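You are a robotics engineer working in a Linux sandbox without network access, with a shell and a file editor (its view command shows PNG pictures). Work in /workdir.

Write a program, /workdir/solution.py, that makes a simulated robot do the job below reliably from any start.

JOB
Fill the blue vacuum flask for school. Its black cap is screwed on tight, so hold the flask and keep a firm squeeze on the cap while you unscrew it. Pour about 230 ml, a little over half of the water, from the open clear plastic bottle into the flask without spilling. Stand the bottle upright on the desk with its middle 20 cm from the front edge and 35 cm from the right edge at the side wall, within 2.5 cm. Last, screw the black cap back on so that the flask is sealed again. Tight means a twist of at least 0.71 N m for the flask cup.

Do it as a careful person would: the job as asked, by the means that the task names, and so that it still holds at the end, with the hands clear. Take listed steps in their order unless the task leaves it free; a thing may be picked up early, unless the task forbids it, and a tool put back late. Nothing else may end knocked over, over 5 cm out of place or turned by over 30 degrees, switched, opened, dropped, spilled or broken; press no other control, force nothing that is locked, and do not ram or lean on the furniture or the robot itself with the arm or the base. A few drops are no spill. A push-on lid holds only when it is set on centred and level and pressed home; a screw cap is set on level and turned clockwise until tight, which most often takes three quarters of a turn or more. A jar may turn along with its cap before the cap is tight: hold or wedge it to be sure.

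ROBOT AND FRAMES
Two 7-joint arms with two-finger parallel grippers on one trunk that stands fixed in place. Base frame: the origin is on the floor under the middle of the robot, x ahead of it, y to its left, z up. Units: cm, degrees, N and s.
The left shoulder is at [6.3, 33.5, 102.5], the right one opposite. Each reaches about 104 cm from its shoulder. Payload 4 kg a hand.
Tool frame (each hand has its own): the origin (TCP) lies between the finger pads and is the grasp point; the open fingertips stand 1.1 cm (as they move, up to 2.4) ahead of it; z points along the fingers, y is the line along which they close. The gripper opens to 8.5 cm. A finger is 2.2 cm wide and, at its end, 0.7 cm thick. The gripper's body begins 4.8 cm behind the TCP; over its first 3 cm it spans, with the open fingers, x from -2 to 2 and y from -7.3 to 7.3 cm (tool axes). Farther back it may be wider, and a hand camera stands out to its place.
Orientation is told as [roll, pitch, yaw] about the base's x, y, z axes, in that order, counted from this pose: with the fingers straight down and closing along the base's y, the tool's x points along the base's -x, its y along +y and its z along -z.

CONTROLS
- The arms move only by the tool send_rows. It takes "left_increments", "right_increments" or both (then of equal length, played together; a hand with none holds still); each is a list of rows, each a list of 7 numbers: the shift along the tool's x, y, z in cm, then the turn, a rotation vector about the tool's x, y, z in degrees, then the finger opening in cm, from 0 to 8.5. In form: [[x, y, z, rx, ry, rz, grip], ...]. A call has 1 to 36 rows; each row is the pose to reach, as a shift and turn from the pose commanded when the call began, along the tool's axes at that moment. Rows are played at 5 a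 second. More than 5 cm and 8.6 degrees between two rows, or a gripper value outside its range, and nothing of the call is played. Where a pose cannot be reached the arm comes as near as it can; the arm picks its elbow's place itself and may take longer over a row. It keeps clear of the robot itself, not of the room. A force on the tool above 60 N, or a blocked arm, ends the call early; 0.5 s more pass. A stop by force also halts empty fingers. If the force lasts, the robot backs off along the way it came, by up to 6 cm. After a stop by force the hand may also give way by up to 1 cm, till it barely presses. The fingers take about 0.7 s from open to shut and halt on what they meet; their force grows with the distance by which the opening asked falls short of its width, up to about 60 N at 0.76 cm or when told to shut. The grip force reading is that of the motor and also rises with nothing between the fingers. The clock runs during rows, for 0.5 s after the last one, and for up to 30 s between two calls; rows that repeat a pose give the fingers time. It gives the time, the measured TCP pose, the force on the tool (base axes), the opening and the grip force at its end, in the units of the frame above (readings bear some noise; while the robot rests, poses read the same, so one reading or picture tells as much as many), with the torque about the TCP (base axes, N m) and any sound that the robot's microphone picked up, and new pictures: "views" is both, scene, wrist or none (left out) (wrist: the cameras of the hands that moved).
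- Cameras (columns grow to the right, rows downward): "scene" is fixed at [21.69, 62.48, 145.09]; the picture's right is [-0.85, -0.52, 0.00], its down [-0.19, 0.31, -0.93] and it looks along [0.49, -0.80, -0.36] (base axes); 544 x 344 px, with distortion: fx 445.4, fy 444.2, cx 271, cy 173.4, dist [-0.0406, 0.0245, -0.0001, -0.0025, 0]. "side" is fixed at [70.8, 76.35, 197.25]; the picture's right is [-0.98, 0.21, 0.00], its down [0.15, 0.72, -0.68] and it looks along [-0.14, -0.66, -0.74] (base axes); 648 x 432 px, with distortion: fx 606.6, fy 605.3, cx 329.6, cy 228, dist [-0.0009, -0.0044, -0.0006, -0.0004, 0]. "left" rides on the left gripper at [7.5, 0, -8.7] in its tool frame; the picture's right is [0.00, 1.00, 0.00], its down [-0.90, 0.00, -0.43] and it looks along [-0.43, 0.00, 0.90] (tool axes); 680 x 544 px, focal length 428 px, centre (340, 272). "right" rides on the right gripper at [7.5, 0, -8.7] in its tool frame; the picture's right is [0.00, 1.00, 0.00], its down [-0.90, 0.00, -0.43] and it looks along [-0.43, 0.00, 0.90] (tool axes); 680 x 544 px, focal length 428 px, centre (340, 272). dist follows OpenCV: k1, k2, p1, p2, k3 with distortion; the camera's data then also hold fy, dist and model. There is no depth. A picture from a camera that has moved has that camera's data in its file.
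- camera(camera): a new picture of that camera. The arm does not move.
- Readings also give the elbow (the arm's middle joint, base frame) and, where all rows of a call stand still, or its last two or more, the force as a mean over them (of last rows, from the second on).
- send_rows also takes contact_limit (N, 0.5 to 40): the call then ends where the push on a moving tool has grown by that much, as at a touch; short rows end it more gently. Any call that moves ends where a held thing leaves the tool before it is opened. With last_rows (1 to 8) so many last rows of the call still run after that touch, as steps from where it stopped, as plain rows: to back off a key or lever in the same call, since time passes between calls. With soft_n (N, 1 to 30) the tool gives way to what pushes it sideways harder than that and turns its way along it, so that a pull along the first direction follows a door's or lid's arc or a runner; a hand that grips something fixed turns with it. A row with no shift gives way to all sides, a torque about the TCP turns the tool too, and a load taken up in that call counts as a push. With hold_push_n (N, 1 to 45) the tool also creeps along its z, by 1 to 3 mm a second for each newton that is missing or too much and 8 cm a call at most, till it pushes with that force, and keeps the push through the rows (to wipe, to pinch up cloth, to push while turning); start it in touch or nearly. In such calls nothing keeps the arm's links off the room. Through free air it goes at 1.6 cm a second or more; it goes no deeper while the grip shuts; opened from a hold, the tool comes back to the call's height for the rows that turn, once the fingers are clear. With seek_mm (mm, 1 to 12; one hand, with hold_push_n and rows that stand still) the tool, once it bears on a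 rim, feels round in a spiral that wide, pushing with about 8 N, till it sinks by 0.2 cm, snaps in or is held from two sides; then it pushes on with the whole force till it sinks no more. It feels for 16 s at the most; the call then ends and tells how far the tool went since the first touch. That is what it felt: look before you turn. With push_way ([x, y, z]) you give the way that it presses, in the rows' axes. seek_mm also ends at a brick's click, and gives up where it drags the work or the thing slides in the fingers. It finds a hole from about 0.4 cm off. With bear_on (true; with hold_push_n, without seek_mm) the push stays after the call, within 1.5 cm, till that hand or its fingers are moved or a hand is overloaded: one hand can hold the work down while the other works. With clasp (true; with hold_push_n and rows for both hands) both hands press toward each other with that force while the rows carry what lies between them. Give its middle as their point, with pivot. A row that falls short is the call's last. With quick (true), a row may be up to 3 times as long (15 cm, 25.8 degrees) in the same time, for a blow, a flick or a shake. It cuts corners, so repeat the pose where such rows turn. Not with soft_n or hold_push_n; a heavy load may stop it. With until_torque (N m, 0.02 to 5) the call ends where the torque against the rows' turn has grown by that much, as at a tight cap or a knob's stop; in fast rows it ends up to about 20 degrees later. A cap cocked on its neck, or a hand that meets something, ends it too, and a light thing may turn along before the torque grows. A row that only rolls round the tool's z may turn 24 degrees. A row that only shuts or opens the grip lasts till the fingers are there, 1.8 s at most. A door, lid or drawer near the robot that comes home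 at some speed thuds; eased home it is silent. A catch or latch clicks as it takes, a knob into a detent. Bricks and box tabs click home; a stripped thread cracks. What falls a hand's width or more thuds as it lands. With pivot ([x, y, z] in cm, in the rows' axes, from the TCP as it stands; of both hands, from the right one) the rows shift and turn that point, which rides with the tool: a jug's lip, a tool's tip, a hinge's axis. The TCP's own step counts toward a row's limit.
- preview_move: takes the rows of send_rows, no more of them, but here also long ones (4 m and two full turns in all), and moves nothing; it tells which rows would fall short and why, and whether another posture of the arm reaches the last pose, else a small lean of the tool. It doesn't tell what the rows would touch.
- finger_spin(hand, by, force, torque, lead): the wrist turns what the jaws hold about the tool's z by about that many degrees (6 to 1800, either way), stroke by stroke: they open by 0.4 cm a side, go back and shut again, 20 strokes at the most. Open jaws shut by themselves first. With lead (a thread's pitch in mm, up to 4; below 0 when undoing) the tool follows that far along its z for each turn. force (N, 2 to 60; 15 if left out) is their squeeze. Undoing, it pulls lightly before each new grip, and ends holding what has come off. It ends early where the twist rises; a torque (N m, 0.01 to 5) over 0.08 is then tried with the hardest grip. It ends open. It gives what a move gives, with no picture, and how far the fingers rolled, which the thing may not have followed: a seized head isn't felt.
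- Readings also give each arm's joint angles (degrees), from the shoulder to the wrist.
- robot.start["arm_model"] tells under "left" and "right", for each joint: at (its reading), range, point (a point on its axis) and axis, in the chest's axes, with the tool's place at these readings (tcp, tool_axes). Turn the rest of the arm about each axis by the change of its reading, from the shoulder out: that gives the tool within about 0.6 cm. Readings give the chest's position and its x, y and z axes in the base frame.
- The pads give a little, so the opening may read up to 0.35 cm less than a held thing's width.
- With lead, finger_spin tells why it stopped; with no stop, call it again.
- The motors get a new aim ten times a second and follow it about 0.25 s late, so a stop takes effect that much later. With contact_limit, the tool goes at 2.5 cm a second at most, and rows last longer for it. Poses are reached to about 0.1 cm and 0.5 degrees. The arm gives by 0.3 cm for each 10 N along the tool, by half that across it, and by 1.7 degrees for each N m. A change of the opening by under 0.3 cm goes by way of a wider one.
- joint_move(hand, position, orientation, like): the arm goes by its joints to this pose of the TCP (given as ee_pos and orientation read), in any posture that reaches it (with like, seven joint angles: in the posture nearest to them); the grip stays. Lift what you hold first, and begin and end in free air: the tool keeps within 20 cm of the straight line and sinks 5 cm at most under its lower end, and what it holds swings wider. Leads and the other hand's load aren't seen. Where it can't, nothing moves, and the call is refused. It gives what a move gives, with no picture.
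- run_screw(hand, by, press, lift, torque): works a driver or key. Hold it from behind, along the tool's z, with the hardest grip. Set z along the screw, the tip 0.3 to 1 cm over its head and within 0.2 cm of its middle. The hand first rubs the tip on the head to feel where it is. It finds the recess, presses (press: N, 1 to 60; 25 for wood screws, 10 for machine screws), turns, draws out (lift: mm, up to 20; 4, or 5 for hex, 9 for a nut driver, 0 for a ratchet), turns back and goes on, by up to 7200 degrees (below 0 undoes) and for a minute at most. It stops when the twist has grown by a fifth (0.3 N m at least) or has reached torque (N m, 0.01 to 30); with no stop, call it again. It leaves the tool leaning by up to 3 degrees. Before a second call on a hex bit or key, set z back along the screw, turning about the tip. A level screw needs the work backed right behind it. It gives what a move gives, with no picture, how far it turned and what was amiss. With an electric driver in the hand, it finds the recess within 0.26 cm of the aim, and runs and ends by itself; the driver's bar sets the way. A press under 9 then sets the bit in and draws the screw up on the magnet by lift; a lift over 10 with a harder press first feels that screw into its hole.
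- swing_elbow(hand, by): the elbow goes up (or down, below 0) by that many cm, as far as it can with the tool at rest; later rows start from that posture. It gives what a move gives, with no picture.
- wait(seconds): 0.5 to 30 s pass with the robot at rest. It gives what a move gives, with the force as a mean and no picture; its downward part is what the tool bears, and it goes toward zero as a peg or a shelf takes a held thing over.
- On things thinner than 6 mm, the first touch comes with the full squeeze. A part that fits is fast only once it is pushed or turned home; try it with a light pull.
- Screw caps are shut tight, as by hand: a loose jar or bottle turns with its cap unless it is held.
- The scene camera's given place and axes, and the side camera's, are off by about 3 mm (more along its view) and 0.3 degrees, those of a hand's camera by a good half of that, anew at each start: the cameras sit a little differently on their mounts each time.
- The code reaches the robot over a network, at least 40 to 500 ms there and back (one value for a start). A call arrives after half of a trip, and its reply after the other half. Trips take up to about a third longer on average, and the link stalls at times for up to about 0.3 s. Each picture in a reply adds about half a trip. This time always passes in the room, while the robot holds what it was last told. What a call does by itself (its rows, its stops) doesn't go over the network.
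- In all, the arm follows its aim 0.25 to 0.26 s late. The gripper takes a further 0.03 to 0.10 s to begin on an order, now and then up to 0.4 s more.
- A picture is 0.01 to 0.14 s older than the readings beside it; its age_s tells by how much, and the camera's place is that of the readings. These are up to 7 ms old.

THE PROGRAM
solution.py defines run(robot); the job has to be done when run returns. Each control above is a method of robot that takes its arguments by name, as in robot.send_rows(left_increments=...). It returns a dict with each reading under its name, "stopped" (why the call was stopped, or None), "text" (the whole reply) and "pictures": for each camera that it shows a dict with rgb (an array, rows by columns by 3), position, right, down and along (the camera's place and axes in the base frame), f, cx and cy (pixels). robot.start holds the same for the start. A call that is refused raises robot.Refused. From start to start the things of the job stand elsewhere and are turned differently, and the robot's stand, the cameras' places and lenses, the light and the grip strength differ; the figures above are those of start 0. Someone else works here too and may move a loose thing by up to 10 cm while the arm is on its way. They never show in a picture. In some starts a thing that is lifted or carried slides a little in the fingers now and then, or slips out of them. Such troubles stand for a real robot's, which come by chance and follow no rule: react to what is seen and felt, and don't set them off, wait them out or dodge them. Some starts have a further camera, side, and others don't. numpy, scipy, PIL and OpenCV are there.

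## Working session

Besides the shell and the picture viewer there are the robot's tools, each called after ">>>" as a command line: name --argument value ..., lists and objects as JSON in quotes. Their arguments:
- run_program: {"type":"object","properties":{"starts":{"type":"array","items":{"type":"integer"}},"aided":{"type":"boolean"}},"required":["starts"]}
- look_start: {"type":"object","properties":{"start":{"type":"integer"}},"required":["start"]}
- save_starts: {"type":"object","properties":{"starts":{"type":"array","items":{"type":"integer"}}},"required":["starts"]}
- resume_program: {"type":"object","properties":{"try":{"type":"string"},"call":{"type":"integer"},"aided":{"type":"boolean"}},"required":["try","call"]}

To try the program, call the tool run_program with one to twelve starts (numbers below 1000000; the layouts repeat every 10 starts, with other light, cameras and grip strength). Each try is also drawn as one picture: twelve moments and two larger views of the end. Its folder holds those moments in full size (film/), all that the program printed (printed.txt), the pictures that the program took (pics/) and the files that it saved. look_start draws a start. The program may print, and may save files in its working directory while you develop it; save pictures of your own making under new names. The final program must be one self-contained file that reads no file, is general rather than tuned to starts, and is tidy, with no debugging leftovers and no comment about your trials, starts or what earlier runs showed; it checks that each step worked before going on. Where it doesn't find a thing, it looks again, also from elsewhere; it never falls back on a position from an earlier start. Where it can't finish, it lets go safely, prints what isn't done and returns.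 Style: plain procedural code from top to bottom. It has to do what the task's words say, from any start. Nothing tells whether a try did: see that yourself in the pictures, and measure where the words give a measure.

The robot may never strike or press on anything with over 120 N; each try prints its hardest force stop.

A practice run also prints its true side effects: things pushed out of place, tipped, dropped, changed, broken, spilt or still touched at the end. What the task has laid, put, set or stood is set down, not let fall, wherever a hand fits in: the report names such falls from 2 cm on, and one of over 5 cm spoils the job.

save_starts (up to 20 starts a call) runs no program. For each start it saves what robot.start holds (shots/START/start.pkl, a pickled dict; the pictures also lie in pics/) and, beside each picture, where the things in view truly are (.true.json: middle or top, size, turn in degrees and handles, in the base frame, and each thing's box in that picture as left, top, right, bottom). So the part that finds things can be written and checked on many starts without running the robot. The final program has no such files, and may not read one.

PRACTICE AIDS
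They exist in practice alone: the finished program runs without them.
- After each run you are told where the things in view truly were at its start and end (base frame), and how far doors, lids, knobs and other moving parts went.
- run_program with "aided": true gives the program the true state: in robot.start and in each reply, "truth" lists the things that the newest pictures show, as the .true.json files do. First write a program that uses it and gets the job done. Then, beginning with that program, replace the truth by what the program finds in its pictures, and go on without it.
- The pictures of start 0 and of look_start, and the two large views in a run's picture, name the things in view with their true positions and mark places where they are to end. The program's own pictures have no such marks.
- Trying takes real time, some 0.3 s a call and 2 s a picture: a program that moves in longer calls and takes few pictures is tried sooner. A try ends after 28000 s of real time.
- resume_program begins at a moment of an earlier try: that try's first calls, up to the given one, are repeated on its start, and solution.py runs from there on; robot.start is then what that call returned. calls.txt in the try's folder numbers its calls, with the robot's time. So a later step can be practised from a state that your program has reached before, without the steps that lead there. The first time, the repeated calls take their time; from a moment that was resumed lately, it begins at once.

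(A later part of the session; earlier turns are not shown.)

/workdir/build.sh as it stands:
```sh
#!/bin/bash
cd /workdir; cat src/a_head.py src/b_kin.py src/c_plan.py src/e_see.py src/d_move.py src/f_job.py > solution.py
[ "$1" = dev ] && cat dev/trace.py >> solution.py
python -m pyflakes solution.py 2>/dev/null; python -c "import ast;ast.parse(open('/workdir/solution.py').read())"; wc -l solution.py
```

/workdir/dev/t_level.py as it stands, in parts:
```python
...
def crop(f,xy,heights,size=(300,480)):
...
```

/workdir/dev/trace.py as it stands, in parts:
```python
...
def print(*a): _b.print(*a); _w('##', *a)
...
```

>>> run_program --starts '[404,407,408,405,400]' --aided true

```text
start 404: the program ran to its end; ended at 566 s after 222 calls; force stops 0; side effects: none; picture: runs/036_start404/film.png
truly, at the start (base frame, cm): vacuum flask middle [64.1, 21.8, 90.6], turned 46.0 degrees; water bottle middle [56.3, 5.6, 88.6], turned 119.0 degrees; desk front strip top [65.5, 14.0, 78.0], turned -90.0 degrees; flask cup middle [64.1, 21.8, 101.2], turned 46.0 degrees
truly, at the end (base frame, cm): vacuum flask middle [63.9, 21.8, 90.6], turned 39.0 degrees; water bottle middle [72.2, -20.3, 88.6], turned 100.0 degrees; desk front strip top [65.5, 14.0, 78.0], turned -90.0 degrees; flask cup middle [63.9, 21.8, 101.2], turned 104.0 degrees
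truly, parts that move: light switch rocker turns from -7 (shut) to 7 (open) degrees: 7 at the start, 7 to 7 on the way, 7 at the end; second light switch rocker turns from -7 (shut) to 7 (open) degrees: 7 at the start, 7 to 7 on the way, 7 at the end; backpack zip pull turns from 0 (shut) to 175 (open) degrees: 24.9 at the start, 24.9 to 24.9 on the way, 24.9 at the end; document case lid turns from 0 (shut) to 175 (open) degrees: -0 at the start, -0 to -0 on the way, -0 at the end; green exercise book cover turns from 0 (shut) to 180 (open) degrees: -0 at the start, -0 to -0 on the way, -0 at the end; dark brown magazine cover turns from 0 (shut) to 180 (open) degrees: -0 at the start, -0 to -0 on the way, -0 at the end; top drawer unit drawer slides from 0 (shut) to 445 (open) mm: 0 at the start, 0 to 0 on the way, 0 at the end; white basketball magazine cover turns from 0 (shut) to 180 (open) degrees: -0 at the start, -0 to -0 on the way, -0 at the end
The cap is off after 401 degrees.
The cap is tight after 356 degrees, with 0.95 N m.
The job is done.
real 1249

start 407: the program ran to its end; ended at 565 s after 215 calls; force stops 0; side effects: none; picture: runs/036_start407/film.png
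truly, at the start (base frame, cm): vacuum flask middle [62.7, 41.0, 90.6], turned 46.0 degrees; water bottle middle [74.3, 21.8, 88.6], turned 113.0 degrees; desk front strip top [65.5, 19.0, 78.0], turned -90.0 degrees
truly, at the end (base frame, cm): vacuum flask middle [62.7, 41.0, 90.6], turned 54.0 degrees; water bottle middle [71.8, -15.5, 88.6], turned 72.0 degrees; desk front strip top [65.5, 19.0, 78.0], turned -90.0 degrees; flask cup middle [62.7, 41.0, 101.2], turned 46.0 degrees
truly, parts that move: backpack zip pull turns from 0 (shut) to 175 (open) degrees: 24.9 at the start, 24.9 to 24.9 on the way, 24.9 at the end; document case lid turns from 0 (shut) to 175 (open) degrees: -0 at the start, -0 to -0 on the way, -0 at the end; green exercise book cover turns from 0 (shut) to 180 (open) degrees: -0 at the start, -0 to -0 on the way, -0 at the end; dark brown magazine cover turns from 0 (shut) to 180 (open) degrees: -0 at the start, -0 to -0 on the way, -0 at the end; white basketball magazine cover turns from 0 (shut) to 180 (open) degrees: -0 at the start, -0 to -0 on the way, -0 at the end; navy magazine cover turns from 0 (shut) to 180 (open) degrees: -0 at the start, -0 to -0 on the way, -0 at the end; thick reading book cover turns from 0 (shut) to 180 (open) degrees: -0 at the start, -0 to -0 on the way, -0 at the end; magazine with the red title cover turns from 0 (shut) to 180 (open) degrees: -0 at the start, -0 to -0 on the way, -0 at the end
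The cap is off after 375 degrees.
The cap is tight after 350 degrees, with 1.01 N m.
The job is done.
real 1215

start 408: the program ran to its end; ended at 550 s after 227 calls; force stops 0; side effects: none; picture: runs/036_start408/film.png
truly, at the start (base frame, cm): vacuum flask middle [71.3, 16.0, 90.6], turned -122.0 degrees; water bottle middle [63.5, -16.7, 88.6], turned 144.0 degrees; desk front strip top [65.5, 19.0, 78.0], turned -90.0 degrees; light switch rocker middle [16.3, -48.6, 129.3], turned to 7.0 degrees (shut -7.0, open 7.0); flask cup middle [71.3, 16.0, 101.2], turned -122.0 degrees
truly, at the end (base frame, cm): vacuum flask middle [71.4, 16.0, 90.6], turned -123.0 degrees; water bottle middle [71.9, -15.1, 88.6], turned 143.0 degrees; desk front strip top [65.5, 19.0, 78.0], turned -90.0 degrees; light switch rocker middle [16.3, -48.6, 129.3], turned to 7.0 degrees (shut -7.0, open 7.0); second light switch rocker middle [13.6, -48.6, 129.3], turned to 7.0 degrees (shut -7.0, open 7.0); flask cup middle [71.4, 16.0, 101.2], turned -84.0 degrees
truly, parts that move: light switch rocker turns from -7 (shut) to 7 (open) degrees: 7 at the start, 7 to 7 on the way, 7 at the end; backpack zip pull turns from 0 (shut) to 175 (open) degrees: 24.9 at the start, 24.9 to 24.9 on the way, 24.9 at the end; document case lid turns from 0 (shut) to 175 (open) degrees: -0 at the start, -0 to -0 on the way, -0 at the end; dark brown magazine cover turns from 0 (shut) to 180 (open) degrees: -0 at the start, -0 to -0 on the way, -0 at the end; top drawer unit drawer slides from 0 (shut) to 445 (open) mm: 0 at the start, 0 to 0 on the way, 0 at the end; white basketball magazine cover turns from 0 (shut) to 180 (open) degrees: -0 at the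 start, -0 to -0 on the way, -0 at the end; navy magazine cover turns from 0 (shut) to 180 (open) degrees: -0 at the start, -0 to -0 on the way, -0 at the end; magazine with the red title cover turns from 0 (shut) to 180 (open) degrees: -0 at the start, -0 to -0 on the way, -0 at the end
The cap is off after 389 degrees.
Setback: the left hand was stopped: stopped in row 10 (left hand): the held thing left the tool; the commanded pose is now the measured one.
The cap is tight after 352 degrees, with 0.95 N m.
The job is done.
real 1285

start 405: the program ran to its end; ended at 563 s after 225 calls; force stops 0; side effects: none; picture: runs/036_start405/film.png
truly, at the start (base frame, cm): vacuum flask middle [76.6, 22.0, 90.6], turned -154.0 degrees; water bottle middle [70.5, 6.4, 88.6], turned 62.0 degrees; desk front strip top [65.5, 19.0, 78.0], turned -90.0 degrees; light switch rocker middle [16.4, -48.6, 129.3], turned to 7.0 degrees (shut -7.0, open 7.0); second light switch rocker middle [13.7, -48.6, 129.3], turned to 7.0 degrees (shut -7.0, open 7.0)
truly, at the end (base frame, cm): vacuum flask middle [76.5, 21.8, 90.6], turned -154.0 degrees; water bottle middle [72.2, -15.8, 88.6], turned 44.0 degrees; desk front strip top [65.5, 19.0, 78.0], turned -90.0 degrees; light switch rocker middle [16.4, -48.6, 129.3], turned to 7.0 degrees (shut -7.0, open 7.0); second light switch rocker middle [13.7, -48.6, 129.3], turned to 7.0 degrees (shut -7.0, open 7.0); flask cup middle [76.5, 21.8, 101.2], turned -124.0 degrees
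truly, parts that move: light switch rocker turns from -7 (shut) to 7 (open) degrees: 7 at the start, 7 to 7 on the way, 7 at the end; second light switch rocker turns from -7 (shut) to 7 (open) degrees: 7 at the start, 7 to 7 on the way, 7 at the end; backpack zip pull turns from 0 (shut) to 175 (open) degrees: 24.9 at the start, 24.9 to 24.9 on the way, 24.9 at the end; document case lid turns from 0 (shut) to 175 (open) degrees: -0 at the start, -0 to -0 on the way, -0 at the end; green exercise book cover turns from 0 (shut) to 180 (open) degrees: -0 at the start, -0 to -0 on the way, -0 at the end; dark brown magazine cover turns from 0 (shut) to 180 (open) degrees: -0 at the start, -0 to -0 on the way, -0 at the end; top drawer unit drawer slides from 0 (shut) to 445 (open) mm: 0 at the start, 0 to 0 on the way, 0 at the end; white basketball magazine cover turns from 0 (shut) to 180 (open) degrees: -0 at the start, -0 to -0 on the way, -0 at the end
The cap is off after 399 degrees.
The cap is tight after 352 degrees, with 1.07 N m.
The job is done.
real 1260

start 400: the program ran to its end; ended at 550 s after 222 calls; force stops 0; side effects: none; picture: runs/036_start400/film.png
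truly, at the start (base frame, cm): vacuum flask middle [77.4, 8.8, 90.6], turned 146.0 degrees; water bottle middle [74.8, -1.1, 88.6], turned -179.0 degrees; desk front strip top [70.5, 19.0, 78.0], turned -90.0 degrees; light switch rocker middle [21.3, -48.6, 129.3], turned to 7.0 degrees (shut -7.0, open 7.0)
truly, at the end (base frame, cm): vacuum flask middle [77.4, 8.7, 90.6], turned 146.0 degrees; water bottle middle [77.0, -15.0, 88.6], turned 154.0 degrees; desk front strip top [70.5, 19.0, 78.0], turned -90.0 degrees; light switch rocker middle [21.3, -48.6, 129.3], turned to 7.0 degrees (shut -7.0, open 7.0); second light switch rocker middle [18.6, -48.6, 129.3], turned to 7.0 degrees (shut -7.0, open 7.0)
truly, parts that move: light switch rocker turns from -7 (shut) to 7 (open) degrees: 7 at the start, 7 to 7 on the way, 7 at the end; backpack zip pull turns from 0 (shut) to 175 (open) degrees: 24.9 at the start, 24.9 to 24.9 on the way, 24.9 at the end; document case lid turns from 0 (shut) to 175 (open) degrees: -0 at the start, -0 to -0 on the way, -0 at the end; green exercise book cover turns from 0 (shut) to 180 (open) degrees: -0 at the start, -0 to -0 on the way, -0 at the end; top drawer unit drawer slides from 0 (shut) to 445 (open) mm: 0 at the start, 0 to 0 on the way, 0 at the end; dark brown magazine cover turns from 0 (shut) to 180 (open) degrees: -0 at the start, -0 to -0 on the way, -0 at the end; white basketball magazine cover turns from 0 (shut) to 180 (open) degrees: -0 at the start, -0 to -0 on the way, -0 at the end; navy magazine cover turns from 0 (shut) to 180 (open) degrees: -0 at the start, -0 to -0 on the way, -0 at the end
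The cap is off after 362 degrees.
The cap is tight after 354 degrees, with 0.98 N m.
The job is done.
real 1176
```

```bash
cd /workdir && ./build.sh; for r in runs/036_*; do echo == $r; grep -E "PLAN|SURVEY|##" $r/trace.txt | sed -E "s/'mug'.*'flask'/'flask'/; s/(cost=[0-9.]+).*hand=/\1 /" | cut -c1-170; done
```

```text
1333 solution.py
== runs/036_start400
   SURVEY True (0, 0) [76.87, -14.86] {'flask': [77.49, 8.71], 'bottle': [74.44, -1.03]}
   PLAN unscrew the cap 4s cost=27.7 right
## The cap is off after 362 degrees.
   SURVEY False (0, 0) [76.87, -14.86] {'flask': [77.41, 8.67], 'bottle': [74.42, -1.03], 'cap': [85.38, -16.61]}
   PLAN handle the bottle 27s cost=28.2 right
   SURVEY False (0, 0) [76.87, -14.86] {'flask': [77.29, 8.71], 'bottle': [76.67, -14.59], 'cap': [85.22, -16.59]}
   PLAN pick up the cap 12s cost=51.9 right
   PLAN handle the bottle 6s cost=5.8 left
   PLAN pick up the cap 19s cost=47.5 right
   SURVEY False (0, 0) [76.87, -14.86] {'flask': [77.44, 8.71], 'bottle': [68.8, -3.96], 'cap': [73.07, 28.72]}
   PLAN handle the bottle 4s cost=4.5 left
   SURVEY False (0, 0) [76.87, -14.86] {'flask': [77.24, 8.74], 'bottle': [76.69, -14.87], 'cap': [73.05, 28.72]}
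   PLAN screw the cap on 2s cost=13.0 left
## The cap is tight after 354 degrees, with 0.98 N m.
   SURVEY True (0, 0) [76.87, -14.86] {'flask': [77.35, 8.77], 'bottle': [76.75, -14.86]}
## The job is done.
== runs/036_start404
   SURVEY True (0, 0) [71.91, -20.11] {'flask': [63.93, 22.04], 'bottle': [56.17, 5.62]}
   PLAN unscrew the cap 23s cost=22.4 right
## The cap is off after 401 degrees.
   SURVEY False (0, 0) [71.91, -20.11] {'flask': [63.93, 21.79], 'bottle': [56.18, 5.54], 'cap': [80.94, -21.45]}
   PLAN handle the bottle 12s cost=23.4 right
   SURVEY False (0, 0) [71.91, -20.11] {'flask': [63.91, 21.81], 'bottle': [72.24, -20.32], 'cap': [80.93, -21.41]}
   PLAN pick up the cap 21s cost=50.9 right
   PLAN handle the bottle 9s cost=9.0 left
   PLAN pick up the cap 19s cost=21.7 right
   SURVEY False (0, 0) [71.91, -20.11] {'flask': [63.93, 21.78], 'bottle': [63.69, -3.97], 'cap': [74.45, 12.1]}
   PLAN handle the bottle 3s cost=6.5 right
   SURVEY False (0, 0) [71.91, -20.11] {'flask': [63.91, 21.74], 'bottle': [72.05, -20.17], 'cap': [74.46, 12.09]}
   PLAN screw the cap on 20s cost=19.9 right
## The cap is tight after 356 degrees, with 0.95 N m.
   SURVEY True (0, 0) [71.91, -20.11] {'flask': [63.83, 21.93], 'bottle': [72.09, -20.27]}
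## The job is done.
== runs/036_start405
   SURVEY True (0, 0) [71.93, -15.51] {'flask': [76.84, 22.21], 'bottle': [70.59, 6.42]}
   PLAN unscrew the cap 51s cost=20.9 left
## The cap is off after 399 degrees.
   SURVEY False (0, 0) [71.93, -15.51] {'flask': [76.81, 22.1], 'bottle': [70.6, 6.41], 'cap': [81.41, -17.09]}
   PLAN handle the bottle 3s cost=19.5 left
   SURVEY False (0, 0) [71.93, -15.51] {'flask': [76.89, 22.09], 'bottle': [72.01, -15.64], 'cap': [81.37, -17.07]}
   PLAN pick up the cap 13s cost=40.3 right
   PLAN handle the bottle 3s cost=8.0 left
   PLAN pick up the cap 9s cost=41.9 right
   SURVEY False (0, 0) [71.93, -15.51] {'flask': [76.77, 22.08], 'bottle': [64.26, -0.53], 'cap': [62.17, 14.67]}
   PLAN handle the bottle 3s cost=6.8 left
   SURVEY False (0, 0) [71.93, -15.51] {'flask': [76.81, 22.08], 'bottle': [72.26, -15.89], 'cap': [62.18, 14.67]}
   PLAN screw the cap on 11s cost=64.0 left
## The cap is tight after 352 degrees, with 1.07 N m.
   SURVEY True (0, 0) [71.93, -15.51] {'flask': [76.7, 22.07], 'bottle': [72.26, -15.9]}
## The job is done.
== runs/036_start407
   SURVEY True (0, 0) [71.87, -15.33] {'flask': [63.03, 41.03], 'bottle': [74.72, 21.75]}
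   PLAN unscrew the cap 16s cost=30.5 left
## The cap is off after 375 degrees.
   SURVEY False (0, 0) [71.87, -15.33] {'flask': [63.05, 40.99], 'bottle': [74.74, 21.74], 'cap': [81.51, -16.88]}
   PLAN handle the bottle 4s cost=21.0 left
   SURVEY False (0, 0) [71.87, -15.33] {'flask': [63.06, 41.01], 'bottle': [71.8, -15.45], 'cap': [81.56, -16.95]}
   PLAN pick up the cap 31s cost=33.8 right
   PLAN handle the bottle 7s cost=7.5 left
   PLAN pick up the cap 13s cost=33.0 left
   SURVEY False (0, 0) [71.87, -15.33] {'flask': [63.05, 41.0], 'bottle': [64.39, -0.37], 'cap': [75.48, 24.15]}
   PLAN handle the bottle 4s cost=6.1 left
   SURVEY False (0, 0) [71.87, -15.33] {'flask': [63.03, 40.99], 'bottle': [71.66, -15.6], 'cap': [75.44, 24.15]}
   PLAN screw the cap on 2s cost=19.1 left
## The cap is tight after 350 degrees, with 1.01 N m.
   SURVEY True (0, 0) [71.87, -15.33] {'flask': [63.03, 41.07], 'bottle': [71.7, -15.67]}
## The job is done.
== runs/036_start408
   SURVEY True (0, 0) [71.94, -15.01] {'flask': [71.42, 16.22], 'bottle': [63.19, -16.7]}
   PLAN unscrew the cap 32s cost=29.0 right
## The cap is off after 389 degrees.
   SURVEY False (0, 0) [71.94, -15.01] {'flask': [71.38, 16.14], 'bottle': [63.18, -16.68], 'cap': [81.13, -16.51]}
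   PLAN handle the bottle 4s cost=18.4 left
   SURVEY False (0, 0) [71.94, -15.01] {'flask': [71.3, 16.0], 'bottle': [71.67, -14.94], 'cap': [81.09, -16.46]}
   PLAN pick up the cap 18s cost=56.6 left
   PLAN handle the bottle 3s cost=7.1 left
   PLAN pick up the cap 19s cost=56.1 left
## Setback: the left hand was stopped: stopped in row 10 (left hand): the held thing left the tool; the commanded pose is now the measured one.
   SURVEY False (0, 0) [71.94, -15.01] {'flask': [71.32, 16.28], 'bottle': [63.9, 1.08], 'cap': [73.7, 62.93]}
   PLAN handle the bottle 4s cost=7.2 left
   SURVEY False (0, 0) [71.94, -15.01] {'flask': [71.43, 16.13], 'bottle': [71.57, -15.07], 'cap': [73.76, 62.62]}
   PLAN screw the cap on 2s cost=16.0 left
## The cap is tight after 352 degrees, with 0.95 N m.
   SURVEY True (0, 0) [71.94, -15.01] {'flask': [71.51, 16.16], 'bottle': [71.56, -15.0]}
## The job is done.
```

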